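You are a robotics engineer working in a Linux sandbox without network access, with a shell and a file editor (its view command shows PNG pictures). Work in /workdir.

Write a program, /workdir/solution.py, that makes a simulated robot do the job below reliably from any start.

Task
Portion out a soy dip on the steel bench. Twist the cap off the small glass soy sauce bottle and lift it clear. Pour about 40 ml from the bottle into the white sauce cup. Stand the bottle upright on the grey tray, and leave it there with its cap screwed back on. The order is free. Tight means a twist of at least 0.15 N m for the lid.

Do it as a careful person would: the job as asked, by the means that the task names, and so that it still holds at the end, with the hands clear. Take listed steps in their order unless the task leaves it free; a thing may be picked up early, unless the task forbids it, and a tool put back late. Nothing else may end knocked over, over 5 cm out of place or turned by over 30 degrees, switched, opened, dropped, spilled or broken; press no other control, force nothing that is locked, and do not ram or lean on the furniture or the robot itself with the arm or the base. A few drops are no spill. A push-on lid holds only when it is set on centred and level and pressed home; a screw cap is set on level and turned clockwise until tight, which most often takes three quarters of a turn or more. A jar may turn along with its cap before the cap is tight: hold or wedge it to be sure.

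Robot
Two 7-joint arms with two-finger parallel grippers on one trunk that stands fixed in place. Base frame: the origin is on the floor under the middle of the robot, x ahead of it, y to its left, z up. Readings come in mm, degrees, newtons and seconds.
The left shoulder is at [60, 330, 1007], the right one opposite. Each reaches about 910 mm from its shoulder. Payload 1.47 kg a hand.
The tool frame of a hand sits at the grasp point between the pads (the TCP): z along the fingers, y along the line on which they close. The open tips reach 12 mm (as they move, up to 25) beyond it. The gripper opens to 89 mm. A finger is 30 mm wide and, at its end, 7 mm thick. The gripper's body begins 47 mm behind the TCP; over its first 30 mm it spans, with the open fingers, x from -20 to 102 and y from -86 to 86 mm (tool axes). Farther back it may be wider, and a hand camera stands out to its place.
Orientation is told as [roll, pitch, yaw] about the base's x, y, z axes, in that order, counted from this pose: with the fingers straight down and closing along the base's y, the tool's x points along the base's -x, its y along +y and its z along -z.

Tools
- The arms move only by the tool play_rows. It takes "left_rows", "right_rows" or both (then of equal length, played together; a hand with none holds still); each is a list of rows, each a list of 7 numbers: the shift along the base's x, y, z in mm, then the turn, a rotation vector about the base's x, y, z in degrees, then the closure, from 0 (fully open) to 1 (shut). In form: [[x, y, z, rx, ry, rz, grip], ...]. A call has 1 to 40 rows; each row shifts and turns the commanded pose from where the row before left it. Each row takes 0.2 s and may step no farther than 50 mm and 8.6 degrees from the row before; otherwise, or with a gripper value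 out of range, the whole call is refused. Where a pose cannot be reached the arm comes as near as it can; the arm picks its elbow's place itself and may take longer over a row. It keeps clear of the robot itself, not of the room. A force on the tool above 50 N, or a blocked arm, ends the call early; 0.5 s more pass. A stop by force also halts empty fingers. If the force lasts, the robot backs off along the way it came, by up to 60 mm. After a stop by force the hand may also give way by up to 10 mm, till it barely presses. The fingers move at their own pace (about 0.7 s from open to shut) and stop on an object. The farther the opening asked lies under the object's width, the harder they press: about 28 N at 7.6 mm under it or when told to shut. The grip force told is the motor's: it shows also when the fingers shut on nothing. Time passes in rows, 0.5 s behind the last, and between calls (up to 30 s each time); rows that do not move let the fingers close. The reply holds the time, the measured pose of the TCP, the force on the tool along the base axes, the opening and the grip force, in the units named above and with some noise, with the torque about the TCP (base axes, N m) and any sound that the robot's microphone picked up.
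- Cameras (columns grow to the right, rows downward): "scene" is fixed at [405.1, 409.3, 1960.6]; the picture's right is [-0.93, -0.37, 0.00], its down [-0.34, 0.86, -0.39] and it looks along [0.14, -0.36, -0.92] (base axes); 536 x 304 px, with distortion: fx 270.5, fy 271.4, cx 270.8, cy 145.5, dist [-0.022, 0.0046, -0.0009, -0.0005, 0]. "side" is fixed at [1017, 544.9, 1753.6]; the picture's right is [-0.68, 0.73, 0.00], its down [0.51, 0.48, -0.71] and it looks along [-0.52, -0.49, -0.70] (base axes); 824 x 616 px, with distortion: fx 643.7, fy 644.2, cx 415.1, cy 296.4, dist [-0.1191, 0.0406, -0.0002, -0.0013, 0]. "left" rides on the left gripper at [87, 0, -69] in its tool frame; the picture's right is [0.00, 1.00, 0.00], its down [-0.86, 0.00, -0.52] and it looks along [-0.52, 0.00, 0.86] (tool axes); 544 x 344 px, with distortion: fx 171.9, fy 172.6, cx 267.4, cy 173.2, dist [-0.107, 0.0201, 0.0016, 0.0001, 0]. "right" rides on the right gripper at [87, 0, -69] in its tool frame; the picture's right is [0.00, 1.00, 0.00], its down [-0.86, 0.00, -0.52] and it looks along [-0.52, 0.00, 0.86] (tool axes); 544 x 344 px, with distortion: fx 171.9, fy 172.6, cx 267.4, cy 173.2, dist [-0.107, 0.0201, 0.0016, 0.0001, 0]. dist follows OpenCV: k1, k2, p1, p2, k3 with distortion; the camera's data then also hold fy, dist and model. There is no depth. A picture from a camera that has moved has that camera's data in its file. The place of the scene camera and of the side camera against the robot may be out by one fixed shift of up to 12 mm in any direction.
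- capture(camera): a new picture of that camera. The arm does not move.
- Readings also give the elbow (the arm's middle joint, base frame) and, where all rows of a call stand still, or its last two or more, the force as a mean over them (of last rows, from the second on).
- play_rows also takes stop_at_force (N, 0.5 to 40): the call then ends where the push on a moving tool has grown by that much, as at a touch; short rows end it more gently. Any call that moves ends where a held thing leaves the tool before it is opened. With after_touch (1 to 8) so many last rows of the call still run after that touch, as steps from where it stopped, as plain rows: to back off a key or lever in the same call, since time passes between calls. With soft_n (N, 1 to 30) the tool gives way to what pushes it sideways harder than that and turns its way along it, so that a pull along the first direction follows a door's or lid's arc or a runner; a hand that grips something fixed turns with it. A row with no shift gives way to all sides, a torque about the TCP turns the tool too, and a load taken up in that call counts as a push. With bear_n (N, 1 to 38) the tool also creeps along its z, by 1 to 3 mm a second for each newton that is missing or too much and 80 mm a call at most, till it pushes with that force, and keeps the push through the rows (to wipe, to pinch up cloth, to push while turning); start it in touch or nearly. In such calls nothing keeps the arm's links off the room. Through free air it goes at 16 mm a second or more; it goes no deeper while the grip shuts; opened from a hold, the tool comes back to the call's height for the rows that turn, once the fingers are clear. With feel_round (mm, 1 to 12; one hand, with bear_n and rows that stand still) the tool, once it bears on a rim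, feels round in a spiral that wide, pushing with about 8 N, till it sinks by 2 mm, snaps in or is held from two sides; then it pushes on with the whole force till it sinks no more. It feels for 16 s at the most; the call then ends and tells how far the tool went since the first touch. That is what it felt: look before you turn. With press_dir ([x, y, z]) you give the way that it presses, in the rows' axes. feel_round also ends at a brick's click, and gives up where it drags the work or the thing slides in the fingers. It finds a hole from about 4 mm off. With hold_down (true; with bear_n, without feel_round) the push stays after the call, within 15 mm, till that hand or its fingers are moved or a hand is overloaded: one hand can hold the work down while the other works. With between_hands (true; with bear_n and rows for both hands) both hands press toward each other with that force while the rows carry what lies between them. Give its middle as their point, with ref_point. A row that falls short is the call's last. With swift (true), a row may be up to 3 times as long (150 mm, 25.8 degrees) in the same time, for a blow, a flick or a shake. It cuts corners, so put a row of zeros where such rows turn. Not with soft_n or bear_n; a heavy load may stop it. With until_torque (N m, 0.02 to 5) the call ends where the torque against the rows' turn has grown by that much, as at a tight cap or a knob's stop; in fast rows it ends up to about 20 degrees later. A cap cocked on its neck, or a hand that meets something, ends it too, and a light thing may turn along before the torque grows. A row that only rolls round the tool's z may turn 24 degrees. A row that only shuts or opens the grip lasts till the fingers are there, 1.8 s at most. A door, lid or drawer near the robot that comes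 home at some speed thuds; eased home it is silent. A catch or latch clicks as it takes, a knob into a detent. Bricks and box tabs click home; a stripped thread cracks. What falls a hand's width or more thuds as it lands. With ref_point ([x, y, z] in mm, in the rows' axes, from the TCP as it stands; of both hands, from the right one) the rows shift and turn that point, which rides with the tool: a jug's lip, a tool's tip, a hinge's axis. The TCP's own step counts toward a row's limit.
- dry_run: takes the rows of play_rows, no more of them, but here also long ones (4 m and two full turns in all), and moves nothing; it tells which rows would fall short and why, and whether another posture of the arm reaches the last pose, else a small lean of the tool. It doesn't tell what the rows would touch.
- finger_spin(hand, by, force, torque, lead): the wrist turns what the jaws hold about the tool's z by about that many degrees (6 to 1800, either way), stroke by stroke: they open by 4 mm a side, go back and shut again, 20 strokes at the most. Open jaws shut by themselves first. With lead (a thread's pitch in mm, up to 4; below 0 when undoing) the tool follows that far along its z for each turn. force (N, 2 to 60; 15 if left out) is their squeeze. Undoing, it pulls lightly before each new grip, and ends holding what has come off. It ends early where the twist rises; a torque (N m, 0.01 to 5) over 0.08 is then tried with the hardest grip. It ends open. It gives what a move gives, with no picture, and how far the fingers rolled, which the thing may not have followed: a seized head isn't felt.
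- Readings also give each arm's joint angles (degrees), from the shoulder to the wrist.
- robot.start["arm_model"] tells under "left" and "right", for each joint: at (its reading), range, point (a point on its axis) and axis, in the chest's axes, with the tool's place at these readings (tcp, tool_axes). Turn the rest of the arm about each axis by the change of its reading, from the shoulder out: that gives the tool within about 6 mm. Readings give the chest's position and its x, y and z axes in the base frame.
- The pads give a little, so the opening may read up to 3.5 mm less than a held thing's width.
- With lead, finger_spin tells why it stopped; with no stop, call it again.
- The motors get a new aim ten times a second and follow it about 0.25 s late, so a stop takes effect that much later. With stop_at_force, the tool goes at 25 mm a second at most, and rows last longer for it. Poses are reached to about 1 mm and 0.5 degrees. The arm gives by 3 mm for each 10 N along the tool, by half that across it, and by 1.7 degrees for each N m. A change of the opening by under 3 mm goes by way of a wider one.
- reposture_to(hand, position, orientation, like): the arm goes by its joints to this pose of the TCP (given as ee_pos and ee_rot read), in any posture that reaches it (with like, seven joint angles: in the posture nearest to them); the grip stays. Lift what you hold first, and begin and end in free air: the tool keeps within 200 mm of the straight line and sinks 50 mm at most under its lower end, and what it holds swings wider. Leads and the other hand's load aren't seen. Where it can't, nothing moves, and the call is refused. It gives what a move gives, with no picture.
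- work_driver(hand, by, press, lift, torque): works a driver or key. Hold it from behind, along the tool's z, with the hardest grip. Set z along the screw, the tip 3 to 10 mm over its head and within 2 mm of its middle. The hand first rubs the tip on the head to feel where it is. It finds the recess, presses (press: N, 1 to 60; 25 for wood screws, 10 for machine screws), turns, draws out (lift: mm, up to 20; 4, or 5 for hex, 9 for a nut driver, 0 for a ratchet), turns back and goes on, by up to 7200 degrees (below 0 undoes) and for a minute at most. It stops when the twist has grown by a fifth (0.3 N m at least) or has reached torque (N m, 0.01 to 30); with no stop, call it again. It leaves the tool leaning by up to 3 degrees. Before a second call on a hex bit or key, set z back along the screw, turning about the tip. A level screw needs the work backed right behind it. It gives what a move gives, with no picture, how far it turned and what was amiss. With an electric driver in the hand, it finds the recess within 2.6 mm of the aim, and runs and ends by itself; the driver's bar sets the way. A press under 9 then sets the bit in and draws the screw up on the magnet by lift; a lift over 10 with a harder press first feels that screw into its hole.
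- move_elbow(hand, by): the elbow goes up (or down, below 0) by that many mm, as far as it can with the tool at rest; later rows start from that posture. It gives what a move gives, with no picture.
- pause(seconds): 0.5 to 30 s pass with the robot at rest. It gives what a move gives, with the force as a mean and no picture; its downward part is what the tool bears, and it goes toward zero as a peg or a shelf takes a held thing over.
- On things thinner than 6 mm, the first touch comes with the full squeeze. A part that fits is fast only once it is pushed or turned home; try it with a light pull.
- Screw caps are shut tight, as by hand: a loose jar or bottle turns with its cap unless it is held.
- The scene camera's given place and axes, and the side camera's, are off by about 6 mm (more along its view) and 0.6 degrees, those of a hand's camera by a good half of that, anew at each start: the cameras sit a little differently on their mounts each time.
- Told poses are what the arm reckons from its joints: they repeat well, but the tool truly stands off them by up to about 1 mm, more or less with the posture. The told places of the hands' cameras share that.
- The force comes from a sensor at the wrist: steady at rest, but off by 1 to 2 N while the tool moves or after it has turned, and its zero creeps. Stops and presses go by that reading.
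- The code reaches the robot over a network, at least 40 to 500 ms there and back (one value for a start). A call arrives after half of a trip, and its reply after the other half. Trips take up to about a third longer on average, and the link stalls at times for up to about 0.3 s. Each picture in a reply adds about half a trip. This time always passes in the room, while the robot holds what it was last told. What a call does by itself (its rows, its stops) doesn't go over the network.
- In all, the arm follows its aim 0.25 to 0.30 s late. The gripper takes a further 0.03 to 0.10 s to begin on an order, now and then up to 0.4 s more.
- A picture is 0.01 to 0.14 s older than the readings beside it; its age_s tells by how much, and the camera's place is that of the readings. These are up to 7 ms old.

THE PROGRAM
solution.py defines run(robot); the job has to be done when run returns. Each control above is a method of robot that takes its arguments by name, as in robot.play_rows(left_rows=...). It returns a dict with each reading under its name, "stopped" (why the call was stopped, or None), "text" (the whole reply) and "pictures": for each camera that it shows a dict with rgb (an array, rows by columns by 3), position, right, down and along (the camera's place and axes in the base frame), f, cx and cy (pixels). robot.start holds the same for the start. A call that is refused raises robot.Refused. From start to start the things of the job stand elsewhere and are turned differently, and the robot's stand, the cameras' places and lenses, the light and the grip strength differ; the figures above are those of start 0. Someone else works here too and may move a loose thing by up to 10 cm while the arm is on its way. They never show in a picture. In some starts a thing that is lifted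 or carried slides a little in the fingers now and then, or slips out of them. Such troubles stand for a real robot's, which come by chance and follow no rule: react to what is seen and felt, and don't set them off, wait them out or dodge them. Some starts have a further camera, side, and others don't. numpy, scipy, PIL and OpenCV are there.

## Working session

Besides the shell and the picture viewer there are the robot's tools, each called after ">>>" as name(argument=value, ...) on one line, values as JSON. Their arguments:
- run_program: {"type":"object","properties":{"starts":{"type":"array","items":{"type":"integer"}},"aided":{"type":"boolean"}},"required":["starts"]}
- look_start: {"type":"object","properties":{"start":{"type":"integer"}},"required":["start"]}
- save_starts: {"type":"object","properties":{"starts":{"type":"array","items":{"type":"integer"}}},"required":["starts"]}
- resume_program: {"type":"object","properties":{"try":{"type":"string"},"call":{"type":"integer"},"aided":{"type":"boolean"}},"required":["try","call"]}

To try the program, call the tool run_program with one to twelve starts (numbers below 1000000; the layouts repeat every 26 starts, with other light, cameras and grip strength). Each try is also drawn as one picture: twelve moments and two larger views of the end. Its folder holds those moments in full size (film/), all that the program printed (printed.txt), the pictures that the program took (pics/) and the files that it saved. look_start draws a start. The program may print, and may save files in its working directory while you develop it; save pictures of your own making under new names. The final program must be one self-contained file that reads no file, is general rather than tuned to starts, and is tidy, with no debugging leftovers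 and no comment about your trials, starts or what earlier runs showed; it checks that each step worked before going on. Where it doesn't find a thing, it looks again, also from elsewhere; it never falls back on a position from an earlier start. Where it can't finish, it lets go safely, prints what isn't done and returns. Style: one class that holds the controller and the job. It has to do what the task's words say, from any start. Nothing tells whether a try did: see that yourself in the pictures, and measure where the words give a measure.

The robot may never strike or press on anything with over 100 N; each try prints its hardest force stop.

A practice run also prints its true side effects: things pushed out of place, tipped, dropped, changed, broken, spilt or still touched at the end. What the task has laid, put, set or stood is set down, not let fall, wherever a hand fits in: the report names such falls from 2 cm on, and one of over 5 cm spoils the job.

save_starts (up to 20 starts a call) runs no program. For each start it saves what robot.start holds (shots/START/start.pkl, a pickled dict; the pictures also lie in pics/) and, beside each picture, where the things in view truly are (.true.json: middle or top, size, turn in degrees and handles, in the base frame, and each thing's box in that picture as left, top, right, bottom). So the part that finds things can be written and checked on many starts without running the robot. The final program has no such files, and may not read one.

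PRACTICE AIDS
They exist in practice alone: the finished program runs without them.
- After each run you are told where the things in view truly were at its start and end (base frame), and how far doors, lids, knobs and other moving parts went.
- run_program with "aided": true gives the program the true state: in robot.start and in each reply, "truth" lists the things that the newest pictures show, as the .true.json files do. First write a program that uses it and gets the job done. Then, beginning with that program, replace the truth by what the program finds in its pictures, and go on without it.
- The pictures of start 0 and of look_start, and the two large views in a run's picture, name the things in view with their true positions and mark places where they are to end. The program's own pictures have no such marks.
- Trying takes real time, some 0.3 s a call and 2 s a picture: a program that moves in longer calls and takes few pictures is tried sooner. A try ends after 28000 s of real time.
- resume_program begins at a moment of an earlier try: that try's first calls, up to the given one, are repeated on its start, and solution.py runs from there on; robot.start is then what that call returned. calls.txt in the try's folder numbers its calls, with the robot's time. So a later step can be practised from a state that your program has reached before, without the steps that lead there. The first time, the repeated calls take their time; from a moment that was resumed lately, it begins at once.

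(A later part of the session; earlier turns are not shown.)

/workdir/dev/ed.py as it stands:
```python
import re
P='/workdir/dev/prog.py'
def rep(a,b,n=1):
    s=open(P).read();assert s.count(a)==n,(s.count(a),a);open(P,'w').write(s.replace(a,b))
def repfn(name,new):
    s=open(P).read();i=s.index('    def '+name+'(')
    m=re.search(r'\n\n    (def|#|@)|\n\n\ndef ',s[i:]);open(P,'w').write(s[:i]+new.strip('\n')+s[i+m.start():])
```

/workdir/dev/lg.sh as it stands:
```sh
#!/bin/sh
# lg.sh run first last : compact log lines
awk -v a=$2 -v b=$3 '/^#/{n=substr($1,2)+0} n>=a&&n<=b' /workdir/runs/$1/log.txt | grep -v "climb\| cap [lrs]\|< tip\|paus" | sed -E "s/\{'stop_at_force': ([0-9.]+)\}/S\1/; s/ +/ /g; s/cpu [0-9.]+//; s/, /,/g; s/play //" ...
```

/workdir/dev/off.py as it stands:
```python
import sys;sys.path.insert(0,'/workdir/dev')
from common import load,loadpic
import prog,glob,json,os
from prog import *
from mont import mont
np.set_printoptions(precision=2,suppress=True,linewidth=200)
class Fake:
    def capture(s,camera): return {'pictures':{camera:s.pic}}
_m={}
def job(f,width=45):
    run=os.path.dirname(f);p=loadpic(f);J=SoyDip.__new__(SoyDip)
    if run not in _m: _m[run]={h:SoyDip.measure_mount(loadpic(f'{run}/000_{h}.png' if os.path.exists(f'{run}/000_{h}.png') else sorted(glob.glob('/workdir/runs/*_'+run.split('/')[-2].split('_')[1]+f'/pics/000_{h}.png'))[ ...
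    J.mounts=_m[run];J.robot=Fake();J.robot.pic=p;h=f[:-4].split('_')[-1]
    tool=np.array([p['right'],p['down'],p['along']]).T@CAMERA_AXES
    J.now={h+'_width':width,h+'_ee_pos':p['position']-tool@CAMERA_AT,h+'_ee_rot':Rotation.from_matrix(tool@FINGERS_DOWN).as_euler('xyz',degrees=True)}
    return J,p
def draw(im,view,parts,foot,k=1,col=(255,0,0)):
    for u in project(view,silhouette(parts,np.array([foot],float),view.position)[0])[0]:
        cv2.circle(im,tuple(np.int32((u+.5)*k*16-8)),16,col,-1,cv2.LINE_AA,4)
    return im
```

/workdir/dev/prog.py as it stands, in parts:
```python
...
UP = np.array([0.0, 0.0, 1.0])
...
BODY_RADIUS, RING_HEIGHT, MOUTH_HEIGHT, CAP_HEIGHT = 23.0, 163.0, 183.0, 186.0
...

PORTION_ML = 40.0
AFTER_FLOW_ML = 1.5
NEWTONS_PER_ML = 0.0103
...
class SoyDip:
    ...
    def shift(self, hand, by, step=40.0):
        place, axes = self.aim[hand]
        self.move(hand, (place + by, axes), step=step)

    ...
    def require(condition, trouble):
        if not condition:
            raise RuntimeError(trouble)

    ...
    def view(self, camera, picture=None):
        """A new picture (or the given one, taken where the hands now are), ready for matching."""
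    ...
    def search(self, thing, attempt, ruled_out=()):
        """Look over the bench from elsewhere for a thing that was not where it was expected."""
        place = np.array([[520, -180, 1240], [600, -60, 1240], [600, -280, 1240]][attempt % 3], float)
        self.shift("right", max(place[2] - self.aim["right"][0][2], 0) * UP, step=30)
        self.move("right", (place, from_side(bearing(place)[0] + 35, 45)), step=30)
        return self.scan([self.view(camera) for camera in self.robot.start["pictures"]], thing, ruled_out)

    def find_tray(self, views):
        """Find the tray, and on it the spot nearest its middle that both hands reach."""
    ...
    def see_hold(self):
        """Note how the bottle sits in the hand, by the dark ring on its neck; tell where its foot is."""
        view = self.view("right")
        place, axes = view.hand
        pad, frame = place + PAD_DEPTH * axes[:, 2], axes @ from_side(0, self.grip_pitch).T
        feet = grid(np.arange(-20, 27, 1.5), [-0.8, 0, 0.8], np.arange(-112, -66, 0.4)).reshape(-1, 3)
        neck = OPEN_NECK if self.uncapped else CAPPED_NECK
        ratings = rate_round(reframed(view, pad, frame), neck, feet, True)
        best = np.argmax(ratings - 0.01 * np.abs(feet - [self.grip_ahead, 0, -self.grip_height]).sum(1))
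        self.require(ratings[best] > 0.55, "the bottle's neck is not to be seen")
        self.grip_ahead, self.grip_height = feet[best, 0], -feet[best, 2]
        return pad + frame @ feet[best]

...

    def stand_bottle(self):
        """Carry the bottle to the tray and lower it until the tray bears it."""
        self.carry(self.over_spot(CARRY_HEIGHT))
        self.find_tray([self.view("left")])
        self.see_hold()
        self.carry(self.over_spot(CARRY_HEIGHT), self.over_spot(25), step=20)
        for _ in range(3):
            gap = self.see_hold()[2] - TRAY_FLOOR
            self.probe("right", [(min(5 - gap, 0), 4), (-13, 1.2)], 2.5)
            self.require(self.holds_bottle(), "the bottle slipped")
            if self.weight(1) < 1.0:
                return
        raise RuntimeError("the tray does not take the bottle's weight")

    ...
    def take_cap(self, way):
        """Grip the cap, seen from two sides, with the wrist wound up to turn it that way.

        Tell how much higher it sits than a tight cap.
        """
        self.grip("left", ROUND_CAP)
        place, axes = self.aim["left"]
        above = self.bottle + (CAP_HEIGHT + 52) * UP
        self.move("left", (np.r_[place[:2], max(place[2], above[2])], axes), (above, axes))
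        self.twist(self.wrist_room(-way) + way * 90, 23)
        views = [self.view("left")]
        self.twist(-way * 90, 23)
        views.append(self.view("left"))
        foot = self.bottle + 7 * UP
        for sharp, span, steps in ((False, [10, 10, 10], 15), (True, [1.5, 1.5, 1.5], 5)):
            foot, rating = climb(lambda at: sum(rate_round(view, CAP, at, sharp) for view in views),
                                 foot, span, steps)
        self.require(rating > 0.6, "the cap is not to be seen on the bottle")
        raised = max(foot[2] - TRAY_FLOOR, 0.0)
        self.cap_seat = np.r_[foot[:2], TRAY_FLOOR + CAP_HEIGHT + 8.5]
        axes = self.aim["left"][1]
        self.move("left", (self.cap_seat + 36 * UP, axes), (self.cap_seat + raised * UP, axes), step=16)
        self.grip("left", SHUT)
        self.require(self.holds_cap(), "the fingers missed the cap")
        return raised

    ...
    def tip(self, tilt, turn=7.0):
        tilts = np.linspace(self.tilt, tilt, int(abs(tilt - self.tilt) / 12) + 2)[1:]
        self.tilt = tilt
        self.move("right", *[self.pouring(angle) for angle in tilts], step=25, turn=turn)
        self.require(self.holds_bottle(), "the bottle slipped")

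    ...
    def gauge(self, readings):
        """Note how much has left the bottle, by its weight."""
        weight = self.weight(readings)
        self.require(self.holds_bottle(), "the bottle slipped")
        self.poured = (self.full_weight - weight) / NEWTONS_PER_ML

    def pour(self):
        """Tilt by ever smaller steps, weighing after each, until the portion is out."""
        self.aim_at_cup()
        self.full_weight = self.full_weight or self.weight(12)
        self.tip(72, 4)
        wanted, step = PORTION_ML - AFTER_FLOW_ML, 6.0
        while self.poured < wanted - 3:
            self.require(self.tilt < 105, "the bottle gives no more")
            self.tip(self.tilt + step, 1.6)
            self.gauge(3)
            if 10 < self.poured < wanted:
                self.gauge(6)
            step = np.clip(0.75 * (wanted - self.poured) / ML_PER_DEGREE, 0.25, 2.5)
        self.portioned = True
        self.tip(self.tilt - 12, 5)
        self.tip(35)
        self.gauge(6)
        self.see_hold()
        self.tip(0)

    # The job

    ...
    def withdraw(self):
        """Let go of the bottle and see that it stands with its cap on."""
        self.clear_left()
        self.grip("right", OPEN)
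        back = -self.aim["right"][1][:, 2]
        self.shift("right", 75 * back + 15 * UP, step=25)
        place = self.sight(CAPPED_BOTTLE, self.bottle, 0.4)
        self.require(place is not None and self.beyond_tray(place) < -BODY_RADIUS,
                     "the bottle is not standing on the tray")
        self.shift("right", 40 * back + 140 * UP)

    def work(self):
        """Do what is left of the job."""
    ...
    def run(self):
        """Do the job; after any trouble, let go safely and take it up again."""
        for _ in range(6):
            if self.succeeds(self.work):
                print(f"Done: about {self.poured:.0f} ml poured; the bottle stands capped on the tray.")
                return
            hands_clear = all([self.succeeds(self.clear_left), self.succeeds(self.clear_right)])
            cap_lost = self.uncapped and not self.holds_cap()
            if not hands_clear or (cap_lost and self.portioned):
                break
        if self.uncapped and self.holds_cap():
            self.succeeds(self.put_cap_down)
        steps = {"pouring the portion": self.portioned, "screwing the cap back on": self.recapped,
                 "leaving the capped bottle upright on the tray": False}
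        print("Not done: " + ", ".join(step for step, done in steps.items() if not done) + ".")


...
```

>>> run_program(starts=[27,28,29,30,32,34,36,38,17,19,20,21], aided=true)

```text
start 27: the program ran to its end; ended at 211 s after 190 calls; force stops 0; side effects: none; picture: runs/019_start27/film.png
truly, at the start (base frame, mm): soy sauce bottle middle [558.0, -10.0, 1031.0], turned -144.0 degrees; sauce cup middle [637.0, -120.0, 964.0], turned 153.0 degrees; service tray middle [575.0, 475.0, 950.0], turned -92.0 degrees; lid middle [558.0, -10.0, 1117.0], turned -144.0 degrees
truly, at the end (base frame, mm): soy sauce bottle middle [545.0, 370.0, 1035.0], turned -150.0 degrees; sauce cup middle [637.0, -120.0, 964.0], turned 153.0 degrees; service tray middle [575.0, 475.0, 950.0], turned -92.0 degrees; lid middle [545.0, 370.0, 1121.0], turned -96.0 degrees; dish lid middle [825.0, 270.0, 987.0], turned -92.0 degrees; firm tofu block middle [825.0, 270.0, 957.0], turned -92.0 degrees; long dish middle [825.0, 270.0, 958.0], turned -92.0 degrees
fault ('cap', 16, 1)
fault ('nudge', 'survey', 1, 'cup', [-30, 95, 0])
Trouble: the bottle slipped.
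Done: about 42 ml poured; the bottle stands capped on the tray.

start 28: the program ran to its end; ended at 217 s after 172 calls; force stops 0; side effects: none; picture: runs/019_start28/film.png
truly, at the start (base frame, mm): soy sauce bottle middle [795.0, -56.0, 1031.0], turned 20.0 degrees; sauce cup middle [667.0, -235.0, 964.0], turned -104.0 degrees; service tray middle [673.0, 431.0, 950.0], turned 90.0 degrees
truly, at the end (base frame, mm): soy sauce bottle middle [609.0, 306.0, 1035.0], turned 25.0 degrees; sauce cup middle [667.0, -235.0, 964.0], turned -103.0 degrees; service tray middle [673.0, 431.0, 950.0], turned 90.0 degrees; lid middle [609.0, 306.0, 1121.0], turned 86.0 degrees; dish lid middle [875.0, 270.0, 987.0], turned -92.0 degrees; firm tofu block middle [875.0, 270.0, 957.0], turned -92.0 degrees; long dish middle [875.0, 270.0, 958.0], turned -92.0 degrees
truly, parts that move: kitchen scale tare button slides from 0 (shut) to 2 (open) mm: -0 at the start, -0 to -0 on the way, -0 at the end
fault ('lift', 2)
fault ('seat', [6, 1, 0])
Trouble: the bottle slipped.
Done: about 41 ml poured; the bottle stands capped on the tray.

start 29: the program ran to its end; ended at 219 s after 179 calls; force stops 0; side effects: none; picture: runs/019_start29/film.png
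truly, at the start (base frame, mm): soy sauce bottle middle [736.0, 25.0, 1031.0], turned 137.0 degrees; sauce cup middle [767.0, -148.0, 964.0], turned -8.0 degrees; service tray middle [676.0, 302.0, 950.0], turned -90.0 degrees; lid middle [736.0, 25.0, 1117.0], turned 137.0 degrees
truly, at the end (base frame, mm): soy sauce bottle middle [615.0, 314.0, 1035.0], turned 144.0 degrees; sauce cup middle [767.0, -148.0, 964.0], turned -8.0 degrees; service tray middle [676.0, 302.0, 950.0], turned -90.0 degrees; lid middle [615.0, 314.0, 1121.0], turned -162.0 degrees; dish lid middle [875.0, 270.0, 987.0], turned -92.0 degrees; firm tofu block middle [875.0, 270.0, 957.0], turned -92.0 degrees; long dish middle [875.0, 270.0, 958.0], turned -92.0 degrees
truly, parts that move: kitchen scale tare button slides from 0 (shut) to 2 (open) mm: -0 at the start, -0 to -0 on the way, -0 at the end; ultraviolet cabinet door turns from 0 (shut) to 110 (open) degrees: 0 at the start, 0 to 0 on the way, 0 at the end
fault ('cap', 24, 1)
fault ('nudge', 'survey', 1, 'cup', [70, 70, 0])
Done: about 37 ml poured; the bottle stands capped on the tray.

start 30: the program ran to its end; ended at 265 s after 230 calls; force stops 0; side effects: none; picture: runs/019_start30/film.png
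truly, at the start (base frame, mm): soy sauce bottle middle [652.0, 14.0, 1031.0], turned -158.0 degrees; sauce cup middle [700.0, -140.0, 964.0], turned 83.0 degrees; service tray middle [676.0, 252.0, 950.0], turned -90.0 degrees; lid middle [652.0, 14.0, 1117.0], turned -158.0 degrees
truly, at the end (base frame, mm): soy sauce bottle middle [615.0, 294.0, 1035.0], turned -158.0 degrees; sauce cup middle [700.0, -140.0, 964.0], turned 83.0 degrees; service tray middle [676.0, 252.0, 950.0], turned -90.0 degrees; lid middle [615.0, 295.0, 1121.0], turned -139.0 degrees; dish lid middle [875.0, 220.0, 987.0], turned -92.0 degrees; firm tofu block middle [875.0, 220.0, 957.0], turned -92.0 degrees; long dish middle [875.0, 220.0, 958.0], turned -92.0 degrees
truly, parts that move: kitchen scale tare button slides from 0 (shut) to 2 (open) mm: -0 at the start, -0 to -0 on the way, -0 at the end; ultraviolet cabinet start key slides from 0 (shut) to 3 (open) mm: -0 at the start, -0 to -0 on the way, -0 at the end; ultraviolet cabinet door turns from 0 (shut) to 110 (open) degrees: 0 at the start, 0 to 0 on the way, 0 at the end
fault ('cap', 34, 1)
fault ('nudge', 'survey', 1, 'cup', [100, 0, 0])
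Trouble: the fingers missed the cap.
Trouble: the fingers missed the cap.
Done: about 42 ml poured; the bottle stands capped on the tray.

start 32: the program ran to its end; ended at 281 s after 276 calls; force stops 0; side effects: none; picture: runs/019_start32/film.png
truly, at the start (base frame, mm): soy sauce bottle middle [612.0, -172.0, 1031.0], turned 39.0 degrees; sauce cup middle [698.0, -288.0, 964.0], turned 82.0 degrees; service tray middle [676.0, 302.0, 950.0], turned -90.0 degrees; lid middle [612.0, -172.0, 1117.0], turned 39.0 degrees
truly, at the end (base frame, mm): soy sauce bottle middle [608.0, 301.0, 1035.0], turned 45.0 degrees; sauce cup middle [698.0, -288.0, 964.0], turned 82.0 degrees; service tray middle [676.0, 302.0, 950.0], turned -90.0 degrees; lid middle [608.0, 301.0, 1121.0], turned 99.0 degrees; dish lid middle [875.0, 270.0, 987.0], turned -92.0 degrees; firm tofu block middle [875.0, 270.0, 957.0], turned -92.0 degrees; long dish middle [875.0, 270.0, 958.0], turned -92.0 degrees
fault ('nudge', 'survey', 1, 'bottle', [30, 95, 0])
fault ('midpour',)
Trouble: injected.
Done: about 41 ml poured; the bottle stands capped on the tray.

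start 34: the program ran to its end; ended at 289 s after 184 calls; force stops 0; side effects: none; picture: runs/019_start34/film.png
truly, at the start (base frame, mm): soy sauce bottle middle [727.0, -14.0, 1031.0], turned 63.0 degrees; sauce cup middle [647.0, -168.0, 964.0], turned 180.0 degrees; service tray middle [638.0, 305.0, 950.0], turned -88.0 degrees; lid middle [727.0, -14.0, 1117.0], turned 63.0 degrees
truly, at the end (base frame, mm): soy sauce bottle middle [610.0, 300.0, 1035.0], turned 55.0 degrees; sauce cup middle [647.0, -168.0, 964.0], turned 180.0 degrees; service tray middle [638.0, 305.0, 950.0], turned -88.0 degrees; lid middle [610.0, 300.0, 1121.0], turned 122.0 degrees; dish lid middle [875.0, 220.0, 987.0], turned -92.0 degrees; firm tofu block middle [875.0, 220.0, 957.0], turned -92.0 degrees; long dish middle [875.0, 220.0, 958.0], turned -92.0 degrees
truly, parts that move: kitchen scale tare button slides from 0 (shut) to 2 (open) mm: -0 at the start, -0 to -0 on the way, -0 at the end
fault ('raise', 'aim_at_cup', 1)
fault ('seat', [-6, -1, 0])
Trouble: injected.
Done: about 40 ml poured; the bottle stands capped on the tray.

start 36: the program ran to its end; ended at 251 s after 224 calls; force stops 0; side effects: none; picture: runs/019_start36/film.png
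truly, at the start (base frame, mm): soy sauce bottle middle [571.0, 27.0, 1031.0], turned -20.0 degrees; sauce cup middle [647.0, -313.0, 964.0], turned 82.0 degrees; service tray middle [676.0, 302.0, 950.0], turned -90.0 degrees; lid middle [571.0, 27.0, 1117.0], turned -20.0 degrees
truly, at the end (base frame, mm): soy sauce bottle middle [599.0, 303.0, 1035.0], turned -27.0 degrees; sauce cup middle [647.0, -313.0, 964.0], turned 82.0 degrees; service tray middle [676.0, 302.0, 950.0], turned -90.0 degrees; lid middle [611.0, 420.0, 953.0], turned -65.0 degrees; dish lid middle [875.0, 270.0, 987.0], turned -92.0 degrees; firm tofu block middle [875.0, 270.0, 957.0], turned -92.0 degrees; long dish middle [875.0, 270.0, 958.0], turned -92.0 degrees
fault ('always', 'set_cap_on')
Trouble: injected.
Trouble: injected.
Trouble: injected.
Trouble: injected.
Trouble: injected.
Trouble: injected.
Not done: screwing the cap back on, leaving the capped bottle upright on the tray.

start 38: the program ran to its end; ended at 169 s after 156 calls; force stops 0; side effects: none; picture: runs/019_start38/film.png
truly, at the start (base frame, mm): soy sauce bottle middle [677.0, -83.0, 1031.0], turned -163.0 degrees; sauce cup middle [658.0, -344.0, 964.0], turned 145.0 degrees; service tray middle [662.0, 293.0, 950.0], turned 90.0 degrees; lid middle [677.0, -83.0, 1117.0], turned -163.0 degrees
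truly, at the end (base frame, mm): soy sauce bottle middle [610.0, 286.0, 1035.0], turned -159.0 degrees; sauce cup middle [658.0, -344.0, 964.0], turned 145.0 degrees; service tray middle [662.0, 293.0, 950.0], turned 90.0 degrees; lid middle [610.0, 286.0, 1121.0], turned -105.0 degrees; dish lid middle [875.0, 220.0, 987.0], turned -92.0 degrees; firm tofu block middle [875.0, 220.0, 957.0], turned -92.0 degrees; long dish middle [875.0, 220.0, 958.0], turned -92.0 degrees
fault ('nudge', 'survey', 1, 'bottle', [-100, -200, 0])
Done: about 44 ml poured; the bottle stands capped on the tray.

start 17: the program ran to its end; ended at 182 s after 160 calls; force stops 0; side effects: none; picture: runs/019_start17/film.png
truly, at the start (base frame, mm): soy sauce bottle middle [577.0, -74.0, 1031.0], turned 151.0 degrees; sauce cup middle [719.0, -124.0, 964.0], turned -120.0 degrees; service tray middle [646.0, 330.0, 950.0], turned 81.0 degrees; lid middle [577.0, -74.0, 1117.0], turned 151.0 degrees
truly, at the end (base frame, mm): soy sauce bottle middle [611.0, 298.0, 1035.0], turned 144.0 degrees; sauce cup middle [719.0, -124.0, 964.0], turned -120.0 degrees; service tray middle [646.0, 330.0, 950.0], turned 81.0 degrees; lid middle [611.0, 298.0, 1121.0], turned -160.0 degrees; dish lid middle [875.0, 270.0, 987.0], turned -92.0 degrees; firm tofu block middle [875.0, 270.0, 957.0], turned -92.0 degrees; long dish middle [875.0, 270.0, 958.0], turned -92.0 degrees
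truly, parts that move: kitchen scale tare button slides from 0 (shut) to 2 (open) mm: -0 at the start, -0 to -0 on the way, -0 at the end; ultraviolet cabinet door turns from 0 (shut) to 110 (open) degrees: 0 at the start, 0 to 0 on the way, 0 at the end
fault ('nudge', 'survey', 1, 'cup', [70, 70, 0])
Done: about 38 ml poured; the bottle stands capped on the tray.

start 19: the program ran to its end; ended at 203 s after 163 calls; force stops 0; side effects: none; picture: runs/019_start19/film.png
truly, at the start (base frame, mm): soy sauce bottle middle [604.0, -15.0, 1031.0], turned -28.0 degrees; sauce cup middle [637.0, -207.0, 964.0], turned -23.0 degrees; service tray middle [676.0, 302.0, 950.0], turned -90.0 degrees; lid middle [604.0, -15.0, 1117.0], turned -28.0 degrees
truly, at the end (base frame, mm): soy sauce bottle middle [607.0, 303.0, 1035.0], turned -36.0 degrees; sauce cup middle [637.0, -207.0, 964.0], turned -23.0 degrees; service tray middle [676.0, 302.0, 950.0], turned -90.0 degrees; lid middle [607.0, 303.0, 1121.0], turned 21.0 degrees; dish lid middle [875.0, 270.0, 987.0], turned -92.0 degrees; firm tofu block middle [875.0, 270.0, 957.0], turned -92.0 degrees; long dish middle [875.0, 270.0, 958.0], turned -92.0 degrees
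fault ('cap', 28, 1)
Done: about 39 ml poured; the bottle stands capped on the tray.

start 20: the program ran to its end; ended at 229 s after 158 calls; force stops 0; side effects: none; picture: runs/019_start20/film.png
truly, at the start (base frame, mm): soy sauce bottle middle [546.0, -194.0, 1031.0], turned 57.0 degrees; sauce cup middle [775.0, -95.0, 964.0], turned 173.0 degrees; service tray middle [658.0, 297.0, 950.0], turned -87.0 degrees; lid middle [546.0, -194.0, 1117.0], turned 57.0 degrees
truly, at the end (base frame, mm): soy sauce bottle middle [611.0, 302.0, 1035.0], turned 54.0 degrees; sauce cup middle [775.0, -95.0, 964.0], turned 173.0 degrees; service tray middle [658.0, 297.0, 950.0], turned -87.0 degrees; lid middle [611.0, 302.0, 1121.0], turned 105.0 degrees; dish lid middle [875.0, 270.0, 987.0], turned -92.0 degrees; firm tofu block middle [875.0, 270.0, 957.0], turned -92.0 degrees; long dish middle [875.0, 270.0, 958.0], turned -92.0 degrees
truly, parts that move: kitchen scale tare button slides from 0 (shut) to 2 (open) mm: -0 at the start, -0 to -0 on the way, -0 at the end; ultraviolet cabinet door turns from 0 (shut) to 110 (open) degrees: 0 at the start, 0 to 0 on the way, 0 at the end; ultraviolet cabinet start key slides from 0 (shut) to 3 (open) mm: -0 at the start, -0 to -0 on the way, -0 at the end
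fault ('nudge', 'survey', 1, 'cup', [70, 70, 0])
fault ('nudge', 'sight', 2, 'bottle', [0, 0, 0])
Done: about 37 ml poured; the bottle stands capped on the tray.

start 21: the program ran to its end; ended at 239 s after 169 calls; force stops 0; side effects: none; picture: runs/019_start21/film.png
truly, at the start (base frame, mm): soy sauce bottle middle [572.0, -25.0, 1031.0], turned 154.0 degrees; sauce cup middle [649.0, -454.0, 964.0], turned 162.0 degrees; service tray middle [644.0, 271.0, 950.0], turned 90.0 degrees; lid middle [572.0, -25.0, 1117.0], turned 154.0 degrees
truly, at the end (base frame, mm): soy sauce bottle middle [609.0, 284.0, 1035.0], turned 143.0 degrees; sauce cup middle [649.0, -454.0, 964.0], turned 162.0 degrees; service tray middle [644.0, 271.0, 950.0], turned 90.0 degrees; lid middle [609.0, 284.0, 1121.0], turned -161.0 degrees; dish lid middle [875.0, 220.0, 987.0], turned -92.0 degrees; firm tofu block middle [875.0, 220.0, 957.0], turned -92.0 degrees; long dish middle [875.0, 220.0, 958.0], turned -92.0 degrees
fault ('nudge', 'survey', 1, 'bottle', [95, -30, 0])
fault ('lift', 2)
Trouble: the bottle slipped.
Done: about 39 ml poured; the bottle stands capped on the tray.
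```

```bash
cd /workdir && sh dev/lg.sh 019_start29 55 160 | grep -v "S20\|gauge" | sed -E 's/lid\[.*//; s/Tz [^ ]+//' | cut -c1-130 | head -64;  awk '/INJECT lift_cap/{p=1} /< uncap/{p=0} p' runs/019_start30/log.txt | grep -B3 -E " l play 1 .* 2[0-9]\.[0-9] soy" | grep -E "climb|l play 1 " | sed -E 's/q \[[^]]*\]//; s/sau\[[^]]*\][^ ]*//; s/ +/ /g; s/, /,/g' | cut -c1-150 | head -20
```

```text
#56 75.0 l 4 [609.5,299.5,1182.4]  F [0.0,0.0,0.3]  w 42.4 44.4 0.0 soy[610,299,1035]y142t0  
#58 76.9 l 4 [608.8,299.1,1139.0]  F [0.2,0.0,0.4]  w 42.4 44.0 0.1 soy[610,299,1035]y142t0  
#59 78.2 l 1 [608.8,299.2,1139.0]  F [0.22,0.01,0.58]  w 27.2 44.0 27.9 soy[610,299,1035]y142t0  
 < take_cap 0.0  [ 608.8 299.8 1138.5]
#60 79.8 l 4 [609.1,300.3,1139.0]  F [2.3,1.9,0.5]  w 27.6 44.0 28.2 soy[609,300,1036]y145t1  
#61 84.3 l 15 {'until_torque': 0.3} [608.9,299.3,1142.0]  F [0.2,0.7,-2.3]  w 27.2 44.0 27.7 soy[610,299,1036]y146t0  
#62 86.6 l 8 S4 [608.9,299.3,1161.8]  F [0.0,0.1,-0.3]  w 27.2 44.0 28.3 soy[610,300,1036]y145t0  
#63 88.1 l 3 [608.7,298.6,1180.8]  F [0.1,0.0,-0.3]  w 27.2 44.0 28.1 soy[610,300,1036]y145t0  
#64 89.0 l 1 [608.6,298.8,1180.9]  F [0.09,0.02,-0.22]  w 27.2 44.0 27.6 soy[610,300,1036]y145t0  
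 < lift_cap True  
#66 90.1 l 1 [608.6,298.7,1180.8]  F [0.02,0.05,-0.19]  w 27.2 44.0 28.2 soy[610,300,1036]y145t0  
#67 91.8 l 5 [568.4,419.3,1198.8]  F [-0.2,-0.5,-0.3]  w 27.2 44.0 27.9 soy[610,300,1036]y145t0  
 < uncap None  
#68 93.3 r 4 [608.3,296.7,1093.6]  F [-0.1,0.4,-2.0]  w 27.2 44.0 27.3 soy[610,300,1105]y145t0  
 < see_hold [ 610.9 302. 1014.5]  [ 2.5 78. 5. ]
#70 95.4 r 5 [676.5,165.2,1092.1]  F [0.0,0.3,-2.2]  w 27.2 44.0 27.6 soy[679,169,1104]y141t0  
#71 97.3 r 5 [746.7,33.4,1089.2]  F [0.2,0.3,-2.0]  w 27.2 44.0 28.0 soy[749,36,1101]y137t0  
#72 98.9 r 4 [801.2,-71.7,1087.9]  F [-0.4,-0.2,-2.2]  w 27.2 44.0 27.7 soy[804,-69,1100]y134t0  
#73 100.8 r 6 [749.7,-71.3,1088.2]  F [0.1,0.3,-2.2]  w 27.2 44.0 27.6 soy[759,-70,1097]y135t35  
 < sight None  
#75 103.2 r 6 [750.0,-71.1,1240.3]  F [0.1,0.2,-1.8]  w 27.2 44.0 28.0 soy[759,-70,1250]y135t35  
#76 105.8 r 9 [519.8,-180.4,1240.4]  F [0.0,0.8,-2.1]  w 27.2 44.0 27.3 soy[527,-171,1247]y133t40  
 < scan [ 760. -145. 940.]  
 < search [ 760. -145. 940.]  
#81 109.9 r 10 [680.5,-131.0,1088.7]  F [-0.2,0.2,-1.9]  w 27.2 44.0 27.9 soy[686,-129,1093]y130t34  
 < sight [ 767. -146.2 940. ]  
 < see_hold [ 634.6 -116.3 1017.3]  [-2. 84.8 5. ]
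#84 111.5 r 1 [693.5,-128.3,1092.6]  F [0.0,-0.2,-1.8]  w 27.2 44.0 27.8 soy[700,-126,1097]y130t34  
#85 113.5 r 6 [670.8,-121.3,1029.6]  F [-0.1,0.6,-1.7]  w 27.2 44.0 27.4 soy[676,-119,1029]y101t62  
 < see_hold [ 594.4 -101.7 990.4]  [-5. 87.6 5. ]
 < sight [ 767.3 -146.1 940. ]  
 < aim_at_cup None  
#100 126.9 r 3 [672.0,-119.4,1018.5]  F [-0.1,-0.4,-2.5]  w 27.2 44.0 27.9 soy[677,-117,1018]y93t70  
#101 128.4 r 4 [670.4,-118.7,1010.4]  F [-0.1,-0.4,-2.5]  w 27.2 44.0 27.4 soy[676,-117,1009]y87t76  
#105 132.2 r 2 [669.7,-118.2,1006.4]  F [0.0,-0.1,-2.2]  w 27.2 44.0 28.1 soy[675,-116,1005]y84t78  
#109 136.1 r 2 [668.4,-118.5,1007.8]  F [-0.3,0.2,-2.5]  w 27.2 44.0 27.5 soy[674,-116,1006]y81t81  
#113 139.9 r 2 [668.6,-118.7,1011.7]  F [0.2,-0.1,-2.7]  w 27.2 44.0 27.6 soy[674,-116,1010]y78t83  
#117 143.7 r 2 [668.3,-118.0,1015.5]  F [0.0,-0.1,-2.3]  w 27.2 44.0 27.1 soy[673,-116,1014]y75t86  
#127 152.7 r 1 [668.3,-118.2,1017.0]  F [-0.1,-0.4,-2.4]  w 27.2 44.0 27.7 soy[673,-116,1015]y74t86  
#131 157.0 r 4 [670.3,-119.3,1012.3]  F [0.2,0.0,-1.8]  w 27.2 44.0 27.5 soy[676,-117,1011]y88t74  
#132 159.4 r 8 [696.6,-125.9,1095.0]  F [0.8,0.2,-1.8]  w 27.2 44.0 27.3 soy[701,-123,1097]y129t34  
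 < see_hold [ 647.6 -112. 1021.7]  [-3.5 88. 5. ]
#140 167.2 r 6 [742.6,-129.0,1098.4]  F [0.0,0.2,-2.5]  w 27.2 44.0 27.5 soy[745,-127,1096]y130t7  
 < pour None  
#141 169.1 r 5 [698.0,14.4,1099.3]  F [-0.2,0.0,-1.7]  w 27.2 44.0 27.9 soy[700,16,1097]y134t7  
#142 170.9 r 5 [654.1,157.2,1101.0]  F [-0.1,-0.4,-1.8]  w 27.2 44.0 26.9 soy[656,159,1098]y139t7  
#143 172.7 r 5 [610.5,299.9,1103.2]  F [0.1,0.0,-1.9]  w 27.2 44.0 27.1 soy[612,302,1100]y144t7  
 < find_tray None  (array([670.,300.,0.]),array([610.,300.,944.]))
 < see_hold [ 609. 298.8 1005.5]  [-5. 95.6 5. ]
#146 174.8 r 4 [610.7,301.1,1065.9]  F [0.0,-0.3,-1.7]  w 27.2 44.0 27.6 soy[612,303,1063]y144t7  
 < see_hold [610.2 299.9 968.6]  [-5. 95.6 5. ]
#148 178.5 r 16 S2.5 [610.9,301.4,1039.5]  F [0.2,0.0,0.0]  w 27.2 44.0 27.7 soy[612,304,1037]y144t7  
 < stand_bottle None  
#150 180.5 r 1 [610.9,301.4,1039.6]  F [0.15,0.01,0.0]  w 27.2 57.6 0.0 soy[619,314,1036]y144t1  
 < see_hold [614. 311.5 945.9]  [ 7. 92. 5.]
#152 181.9 r 2 [612.5,307.7,1022.8]  F [0.0,0.4,-0.2]  w 27.2 57.6 0.1 soy[616,314,1035]y144t0  
#153 183.6 r 1 [612.6,307.6,1023.3]  F [-0.12,0.38,-0.17]  w 27.2 44.0 28.5 soy[616,314,1035]y144t0  
 < steady_bottle None  
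#154 185.3 l 5 [612.9,310.4,1180.8]  F [-0.4,0.0,-0.1]  w 27.2 44.0 27.3 soy[616,315,1035]y144t0  
#155 186.2 l 1 [612.8,309.9,1180.6]  F [-0.52,-0.07,-0.04]  w 27.2 44.0 28.4 soy[616,315,1035]y144t0  
#157 187.7 l 2 [614.1,314.3,1168.7]  F [-0.3,-0.3,0.3]  w 27.2 44.0 27.8 soy[616,315,1035]y144t0  
#158 191.8 l 20 S3 [614.6,314.7,1142.0]  F [0.2,0.9,0.1]  w 27.2 44.0 28.0 soy[616,314,1035]y144t0  
 < set_cap_on None  
#159 192.9 l 1 [614.4,313.8,1141.9]  F [0.14,0.37,0.02]  w 42.4 44.0 0.1 soy[616,314,1035]y144t0  
#39 53.6 l play 1 [610.8,280.0,1182.6] F [-0.3,0.2,-0.3] Tz 0.01 w 0.0 44.7 20.0 soy[610,278,1036]y-161t0 lid[608,283,1130]y166t33 
 climb [608.3 283.4 949.8] 1.61
 climb [609.1 284.3 948.7] 1.94
#48 62.3 l play 1 [609.1,284.0,1143.4] F [-0.52,-0.7,0.07] Tz 0.01 w 31.5 44.7 27.8 soy[610,278,1036]y-161t0 lid[608,284,1131]y167t31 
 climb [609.4 282.9 950.8] 1.73
 climb [610.3 282.2 949.4] 1.89
#75 94.1 l play 1 [610.4,282.3,1144.2] F [-0.66,0.35,0.12] Tz 0.02 w 31.9 44.7 27.7 soy[611,277,1036]y-161t0 lid[609,282,1130]y165t29 
 climb [609.7 281.3 946.7] 1.65
 climb [610.6 279.9 948.4] 1.83
#102 124.9 l play 1 [610.3,280.1,1143.1] F [-0.07,0.39,0.06] Tz 0.02 w 30.9 44.7 28.0 soy[610,278,1035]y-161t0 lid[609,279,1129]y163t18 
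#107 135.0 l play 1 [610.2,279.9,1180.9] F [-0.07,0.04,-0.13] Tz 0.01 w 30.9 44.3 27.9 soy[610,278,1036]y-161t0 lid[609,280,1167]y130t18 
#109 136.0 l play 1 [610.3,279.9,1180.9] F [-0.16,0.03,-0.13] Tz 0.01 w 30.9 44.3 27.6 soy[610,278,1036]y-161t0 lid[609,280,1167]y130t18 
```

```bash
cd /workdir && cat > dev/lean.py <<'E'
import re,sys
for d in sys.argv[1:]:
    L=open(d+'/log.txt').read().split('\n');o=[];h=''
    for i,l in enumerate(L):
        if '< see_hold' in l: h=re.sub(' +',' ',l.split('[')[-1]).strip(' ]')
        if '< stand_bottle' in l:
            a=re.search(r'soy\[([^]]*)\]y-?\d+t(\d+)',L[i-1]);b=re.search(r'soy\[([^]]*)\]y-?\d+t(\d+)',L[i+1])
            if a and int(a.group(2))>0: o.append(f"t{a.group(2)} dy{eval(b.group(1))[1]-eval(a.group(1))[1]} [{h}]")
    if o: print(d[5:],'search' if any('< search' in l for l in L) else '',o)
E
python3 dev/lean.py runs/010* runs/01[6-9]*; grep -l "< search" runs/019*/log.txt; for r in runs/01[6-9]*; do if grep -q "bottle slipped" $r/printed.txt && ! grep -q "'lift'\|'drop'" $r/printed.txt; then echo real slip $r; fi; done
```

```text
017_start9  ['t5 dy-8 [-1. 79.6 5.]']
018_start27  ['t7 dy11 [-11. 82.8 5.]']
018_start28  ['t3 dy5 [-5. 92.4 15.]', 't9 dy12 [-20. 83.2 5.]']
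019_start20 search ['t1 dy1 [-2. 84. 15.]', 't2 dy2 [-2. 83.6 5.]']
019_start27 search ['t2 dy4 [-2. 91.2 15.]', 't6 dy10 [-9.5 82.8 5.]']
019_start29 search ['t7 dy10 [-5. 95.6 5.]']
019_start30 search ['t6 dy8 [-3.5 90. 5.]']
runs/019_start17/log.txt
runs/019_start20/log.txt
runs/019_start27/log.txt
runs/019_start29/log.txt
runs/019_start30/log.txt
real slip runs/016_start7
real slip runs/016_start9
real slip runs/018_start30
real slip runs/019_start27
```

```bash
cd /workdir && cat dev/pool.py; python3 dev/pool.py runs/019* | cut -c1-220; head -5 runs/019_start17/calls.txt | cut -c1-300; tail -12 runs/019_start17/calls.txt | cut -c1-250
```

```text
from off import *
from ringset import captures,thing
from scipy.optimize import least_squares
import re
PZ=[3.6,10.3,14.3,18.8,22.2,25.9,29.9,33.8,46];PR=[23.6,28,30.7,33,34.3,35,35.6,36,37.5];PV=[0,14,24.9,39.2,51.3,65.3,80.9,96.6,148]
def pool(f,c0):
    J,p=job(f);v=J.view('right');cam=v.position-c0
    im=cv2.GaussianBlur(np.float32(p['rgb']),(0,0),.6)
    a=np.linspace(0,2*np.pi,120,endpoint=False);rad=np.stack([np.cos(a),np.sin(a),0*a],-1)
    c,_=climb(lambda at:rate_round(v,CUP,at,True),c0,[2,2,0],9);cam=v.position-c
    z=np.arange(5,40,.1);r=np.interp(z,PZ,PR);pts=rad[:,None]*r[:,None]+z[:,None]*UP
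    s=sample(im[...,1],project(v,c+pts));far=rad@cam/np.hypot(*cam[:2])<0.1
    d=s[:,16:]-s[:,:-16];i=d.argmax(1)+8;zz=z[i][far]
    return np.interp(np.median(zz),PZ,PV)
if __name__=='__main__':
  for d in sys.argv[1:]:
    d=os.path.abspath(d);C=captures(d);o=d.split('/')[-1];T=open(d+'/log.txt').read()
    H=[]
    for f,cam,nx,l in C:
        if '< see_hold' not in nx: continue
        c,t=thing(l,'soy');J,p=job(f);P,X=J.pose('right');e=np.array(re.findall(r'\[([^]]*)\]',nx)[-1].split(),float)
        rel=(c-P-PAD_DEPTH*X[:,2])@(X@from_side(0,e[2]).T);H.append((rel[0],91.3-rel[2],t-min((0,35,64),key=lambda x:abs(x-t)),e[0]-rel[0],e[1]-91.3+rel[2]))
    H=np.array(H)
    if len(H): o+=' h %.0f..%.0f lean %d err a%.0f h%.0f'%(H[:,1].min(),H[:,1].max(),abs(H[:,2]).max(),abs(H[:,3]).max(),abs(H[:,4]).max())
    G=re.findall(r'< gauge.*\[ *(\S+) +(\S+?) *\]',T);o+=' g '+' '.join('%s:%.0f'%(a.rstrip('.'),float(b)) for a,b in G[-5:])
    P=[(f,l) for f,cam,nx,l in C if cam=='right' and 25<thing(l,'soy')[1]<45]
    if '< pour' in T: o+=' POOL %.0f'%pool(P[-1][0],thing(P[-1][1],'sau')[0]-[0,0,24])
    print(o)
019_start17 h 77..85 lean 0 err a2 h2 g 85.5:16 85.5:28 86.3:33 86.3:38 35:38 POOL 44
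019_start19 h 78..85 lean 0 err a3 h1 g 85.5:19 85.5:27 86.4:32 86.4:37 35:40 POOL 44
019_start20 h 78..88 lean 2 err a5 h2 g 85.5:16 85.5:26 86.5:31 86.5:36 35:37 POOL 41
019_start21 h 77..85 lean 0 err a2 h1 g 83:6 85.5:22 85.5:30 86.2:40 35:39 POOL 40
019_start27 h 77..91 lean 6 err a6 h3 g 85.5:16 85.5:27 86.4:35 86.4:38 35:42 POOL 42
019_start28 h 76..85 lean 0 err a2 h1 g 85.5:17 85.5:24 86.6:35 86.6:41 35:41 POOL 46
019_start29 h 79..93 lean 7 err a6 h3 g 85.5:8 87.9:21 87.9:30 88.6:41 35:37 POOL 38
019_start30 h 79..89 lean 6 err a9 h2 g 88:17 88:31 88.6:33 88.6:39 35:42 POOL 42
019_start32 h 77..84 lean 0 err a2 h2 g 86.2:32 86.2:35 86.5:38 86.5:40 35:41 POOL 46
019_start34 h 78..85 lean 1 err a3 h2 g 85.5:18 85.5:25 86.6:32 86.6:37 35:40 POOL 43
019_start36 h 78..86 lean 0 err a3 h2 g 85.5:19 85.5:29 86.3:34 86.3:36 35:38 POOL 43
019_start38 h 78..85 lean 0 err a2 h1 g 85.5:20 85.5:29 86.2:36 86.2:38 35:44 POOL 41
1 2.5 s reposture_to
2 5.3 s reposture_to
3 5.4 s capture
4 5.5 s capture
5 8.8 s play_rows
149 169.8 s play_rows
150 170.7 s play_rows
151 171.5 s play_rows
152 172.4 s play_rows
153 173.2 s play_rows
154 174.3 s play_rows
155 175.5 s play_rows
156 177.2 s play_rows
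157 178.4 s play_rows
158 180.0 s play_rows
159 180.1 s capture
160 181.9 s play_rows
```

```bash
cd /workdir && for r in runs/01[7-9]*; do grep -B1 "< find_tray" $r/log.txt | grep climb | awk '{print $NF}' | tr '\n' ' '; echo; done | awk '{print $1, $NF}' | python3 -c "
import sys,numpy as np
a=np.array([l.split() for l in sys.stdin if l.strip()],float);print(np.percentile(a,[0,10,50],axis=0))"; echo cap ratings; for r in runs/018* runs/019*; do grep -B3 "< take_cap" $r/log.txt | grep climb | awk '{print $NF}'; done | sort -n | awk '{a[NR]=$1}END{print a[1],a[2],a[5],a[int(NR/2)]}'; grep -A2 "cap left" runs/018_start19/log.txt | grep climb | tail -4; echo seat; for r in runs/018* runs/019*; do grep -B1 -E " l play 2 " $r/log.txt | grep climb | awk '{print $NF}'; done | sort -n | awk '{a[NR]=$1}END{print NR,a[1],a[2],a[5],a[int(NR/2)]}'; python3 dev/capstat.py runs/019* | cut -c1-230
```

```text
[[0.14  0.55 ]
 [0.52  0.595]
 [0.7   0.69 ]]
cap ratings
1.83 1.98 2.38 2.75
      climb [605.  307.4 942.9] 0.91
      climb [605.  307.3 942.7] 1.10
      climb [601.6 308.7 950.4] 0.87
      climb [601.3 308.5 950.1] 0.97
seat
25 0.36 0.38 0.56 0.89
019_start17 grip[0,1,17] Tz0.00 bturn-1 inhand[1,0,17] t0 off[-2,1] feel1 Tz0.01,0.00,-0.02,-0.01,0.00,0.00,-0.01,0.21,0.23,0.27,0.25,0.53 bturn-2 turned272 dz86
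019_start19 grip[0,-1,17] Tz-0.01 bturn0 inhand[0,0,15] t0 off[-1,-1] feel0 Tz0.00,-0.04,0.01,0.00,0.00,0.22,0.26,0.27,0.28,0.53 bturn-1 turned272 dz86
019_start20 grip[0,-1,17] Tz-0.01 bturn0 inhand[-1,0,17] t0 off[-1,0] feel0 Tz0.00,0.01,0.00,0.00,0.00,0.21,0.25,0.26,0.26,0.57 bturn-1 turned272 dz86
019_start21 grip[0,0,16] Tz0.00 bturn0 inhand[-1,0,16] t0 off[0,2] feel1 Tz0.02,0.00,0.01,-0.01,0.02,0.01,-0.02,0.22,0.25,0.27,0.27,0.65 bturn-1 turned273 dz86
019_start27 grip[0,0,17] Tz0.01 bturn0 inhand[1,0,13] t0 off[0,-1] feel0 Tz-0.01,0.00,0.01,-0.01,0.01,0.23,0.26,0.27,0.39 bturn-1 turned270 dz86
019_start28 grip[0,1,16] Tz0.00 bturn0 inhand[0,0,16] t0 off[5,2] feel1 Tz-0.02,0.00,0.00,0.01,0.00,0.02,0.01,0.22,0.25,0.24,0.26,0.58 bturn-3 turned272 dz86
019_start29 grip[-1,-1,16] Tz0.00 bturn3 inhand[-1,0,18] t0 off[-1,-1] feel0 Tz-0.02,0.00,0.00,-0.02,-0.02,0.24,0.26,0.25,0.47 bturn-1 turned273 dz86
019_start30 grip[1,1,17] Tz0.01 bturn0 inhand[1,0,14] t16 off[-1,2] feel0 Tz0.00,-0.01,0.00,-0.01,0.00,0.00,0.23,0.24,0.27,0.25,0.68 bturn-2 turned269 dz86
019_start32 grip[1,0,17] Tz0.00 bturn0 inhand[1,0,17] t0 off[0,1] feel1 Tz-0.02,0.00,0.00,-0.02,0.00,0.00,-0.01,0.22,0.24,0.28,0.27,0.59 bturn-1 turned272 dz86
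019_start34 grip[1,1,17] Tz0.00 bturn0 inhand[1,0,16] t0 off[-6,-1] feel1 Tz0.02,0.00,0.00,-0.01,0.00,0.00,0.00,0.22,0.24,0.27,0.26,0.51 bturn-1 turned272 dz86
019_start36 grip[-1,-2,17] Tz0.00 bturn0 inhand[-1,0,18] t0 off[12,117] --
019_start38 grip[1,1,16] Tz0.00 bturn0 inhand[1,0,17] t0 off[1,2] feel0 Tz0.00,-0.02,-0.01,0.01,-0.01,0.23,0.25,0.26,0.27,0.52 bturn-1 turned271 dz86
```

```bash
cd /workdir && cat > /tmp/e3.py <<'E'
import sys;sys.path.insert(0,'/workdir/dev')
from ed import *
rep('self.require(rating > 0.6, "the cap is not','self.require(rating > 1.25, "the cap is not')
rep('np.arange(-20, 27, 1.5)','np.arange(-29, 27, 1.5)')
rep('''        self.find_tray([self.view("left")])
        self.see_hold()
''','''        self.find_tray([self.view("left")])
        self.straighten_bottle()
''')
rep('''    def stand_bottle(self):
''','''    def straighten_bottle(self):
        """If the bottle has swung back in the fingers, carry it with the hand pitched down to match."""
        self.see_hold()
        swing = max(-5 - self.grip_ahead, 0)
        self.grip_pitch += np.degrees(np.arctan2(swing, RING_HEIGHT - self.grip_height))
        self.grip_ahead += swing

    def stand_bottle(self):
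''')
rep('''        self.portioned = True
        self.tip(self.tilt - 12, 5)
        self.tip(35)
        self.gauge(6)
        self.see_hold()
''','''        self.tip(self.tilt - 12, 5)
        self.tip(35)
        self.gauge(6)
        self.portioned = self.poured > PORTION_ML - LEEWAY_ML
        self.require(self.portioned, "too little has come out")
        self.see_hold()
''')
rep("PORTION_ML = 40.0\n","PORTION_ML, LEEWAY_ML = 40.0, 8.0\n")
rep('''        self.shift("right", 40 * back + 140 * UP)
''','''        self.shift("right", 40 * back + 140 * UP)
        self.shift("left", [-60, 0, 60])
''')
rep('''                print(f"Done: about {self.poured:.0f} ml poured; the bottle stands capped on the tray.")
                return
''','''                verdict = "Done" if self.poured < PORTION_ML + LEEWAY_ML else "The portion is too large"
                print(f"{verdict}: about {self.poured:.0f} ml poured; the bottle stands capped on the tray.")
                return
''')
E
python3 /tmp/e3.py; python3 -m pyflakes dev/prog.py 2>&1 | head; awk 'length>112' dev/prog.py; sed -n '/def scan/,/def find_tray/p;/# The job/,$p' dev/prog.py
```

```text
python3.13: No module named pyflakes
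            return rate_round(view, thing, feet) - np.interp(np.linalg.norm(feet - near, axis=1), [15, 60], [0, 0.2])
    def scan(self, views, thing, ruled_out=()):
        """The most likely place of a round thing on the whole bench."""
        trials = grid(np.arange(480, 920, 7.0), np.arange(-600, 420, 7.0), [BENCH])
        places, ratings = best_on_grid(views, lambda view, feet: rate_round(view, thing, feet), trials)
        for place in ruled_out:
            ratings[np.linalg.norm(places - place, axis=1) < 40] = -np.inf
        return places[np.argmax(ratings)]

    def sight(self, thing, near, enough):
        """Where the right camera sees a round thing, or None; far from near it must rate higher."""
        view = self.view("right")

        def rate(feet):
            return rate_round(view, thing, feet) - np.interp(np.linalg.norm(feet - near, axis=1), [15, 60], [0, 0.2])

        step = np.linalg.norm(view.position - near - 100 * UP) / 70
        steps = np.arange(-130, 130 + step, step)
        trials = near + grid(steps, steps, [0]).reshape(-1, 3)
        place, rating = climb(rate, trials[np.argmax(rate(trials))], [step, step, 0], rounds=2)
        if rating < enough:
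            return None
        return climb(lambda feet: rate_round(view, thing, feet, True), place, [2, 2, 0])[0]

    def search(self, thing, attempt, ruled_out=()):
        """Look over the bench from elsewhere for a thing that was not where it was expected."""
        place = np.array([[520, -180, 1240], [600, -60, 1240], [600, -280, 1240]][attempt % 3], float)
        self.shift("right", max(place[2] - self.aim["right"][0][2], 0) * UP, step=30)
        self.move("right", (place, from_side(bearing(place)[0] + 35, 45)), step=30)
        return self.scan([self.view(camera) for camera in self.robot.start["pictures"]], thing, ruled_out)

    def find_tray(self, views):
    # The job

    def clear_left(self):
        """Take the left hand up and away; it lets go of the cap only if that is on the bottle."""
        place, axes = self.aim["left"]
        if self.cap_seat is None:
            return
        if not self.uncapped:
            self.grip("left", ROUND_CAP)
        self.shift("left", max(self.cap_seat[2] + HOVER - place[2], 0) * UP, step=20)
        self.move("left", (self.cap_seat + [-40, 120, 60], axes), step=30)

    def clear_right(self):
        """Set the bottle down if the hand still bears it, let go and back away."""
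        if self.closure["right"] == SHUT and self.now["right_width"] > 15:
            self.put_down()
        self.tilt = 0.0
        self.grip("right", OPEN)
        place, axes = self.aim["right"]
        if place[2] < BENCH + 230:
            self.shift("right", -80 * axes[:, 2] * [1, 1, 0] + 25 * UP, step=25)
            self.shift("right", max(BENCH + 210 - place[2], 0) * UP)

    def put_down(self):
        """Stand the bottle, however it is held, on the nearest ground that is known to be free."""
        if self.tilt > 64:
            self.move("right", self.pouring(64), step=25)
        if self.now["right_width"] < 39:
            self.grip_height = np.interp(self.now["right_width"], [24, 39], [150, 120])
        if self.weight(1) > 1.0:
            if self.tilt or not self.is_free(self.pose("right")[0]):
                rise = self.over_spot(CARRY_HEIGHT)[0][2] - self.aim["right"][0][2]
                self.shift("right", max(rise, 0) * UP, step=15)
                self.move("right", self.over_spot(CARRY_HEIGHT), self.over_spot(40), step=20)
            self.probe("right", [(BENCH + 65 - self.aim["right"][0][2], 1.6)], 1.5)
        place, axes = self.pose("right")
        pad = place + PAD_DEPTH * axes[:, 2]
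        self.bottle = np.r_[pad[:2], TRAY_FLOOR if self.beyond_tray(pad) < 0 else BENCH]

    def put_cap_down(self):
        """Set a cap that could not be screwed on down on the tray, beside the bottle."""
        place = self.spot + [0, 120, 70]
        self.move("left", (place + 180 * UP, self.cap_axes), (place, self.cap_axes), step=25)
        self.probe("left", [(-55, 2.5)], 3)
        self.grip("left", ROUND_CAP)
        self.shift("left", 220 * UP, step=25)

    def beyond_tray(self, place):
        """How far a place lies outside the tray's rim; negative inside it."""
        return max(np.abs((place[:2] - self.tray[:2]) @ rotation(UP, self.tray[2])[:2, :2]) - TRAY_HALF)

    def is_free(self, place):
        """Whether the bottle is known to have room to stand here."""
        return self.beyond_tray(place) < -40 or np.linalg.norm((place - self.bottle)[:2]) < 15

    def withdraw(self):
        """Let go of the bottle and see that it stands with its cap on."""
        self.clear_left()
        self.grip("right", OPEN)
        back = -self.aim["right"][1][:, 2]
        self.shift("right", 75 * back + 15 * UP, step=25)
        place = self.sight(CAPPED_BOTTLE, self.bottle, 0.4)
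        self.require(place is not None and self.beyond_tray(place) < -BODY_RADIUS,
                     "the bottle is not standing on the tray")
        self.shift("right", 40 * back + 140 * UP)
        self.shift("left", [-60, 0, 60])

    def work(self):
        """Do what is left of the job."""
        if self.cup is None:
            self.survey()
        self.take_bottle()
        if np.linalg.norm(self.bottle - self.spot) > 15:
            self.lift_bottle()
            self.stand_bottle()
        self.steady_bottle()
        if not self.portioned:
            if not self.uncapped:
                self.uncap()
            self.lift_bottle()
            self.pour()
            self.stand_bottle()
            self.steady_bottle()
        if not self.recapped:
            self.recap()
        self.withdraw()

    def succeeds(self, step):
        """Run a step; tell whether it went through, and print why if it did not."""
        try:
            step()
        except (RuntimeError, self.robot.Refused) as trouble:
            print(f"Trouble: {trouble}.")
            return False
        return True

    def run(self):
        """Do the job; after any trouble, let go safely and take it up again."""
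        for _ in range(6):
            if self.succeeds(self.work):
                verdict = "Done" if self.poured < PORTION_ML + LEEWAY_ML else "The portion is too large"
                print(f"{verdict}: about {self.poured:.0f} ml poured; the bottle stands capped on the tray.")
                return
            hands_clear = all([self.succeeds(self.clear_left), self.succeeds(self.clear_right)])
            cap_lost = self.uncapped and not self.holds_cap()
            if not hands_clear or (cap_lost and self.portioned):
                break
        if self.uncapped and self.holds_cap():
            self.succeeds(self.put_cap_down)
        steps = {"pouring the portion": self.portioned, "screwing the cap back on": self.recapped,
                 "leaving the capped bottle upright on the tray": False}
        print("Not done: " + ", ".join(step for step, done in steps.items() if not done) + ".")


def run(robot):
    SoyDip(robot).run()
```

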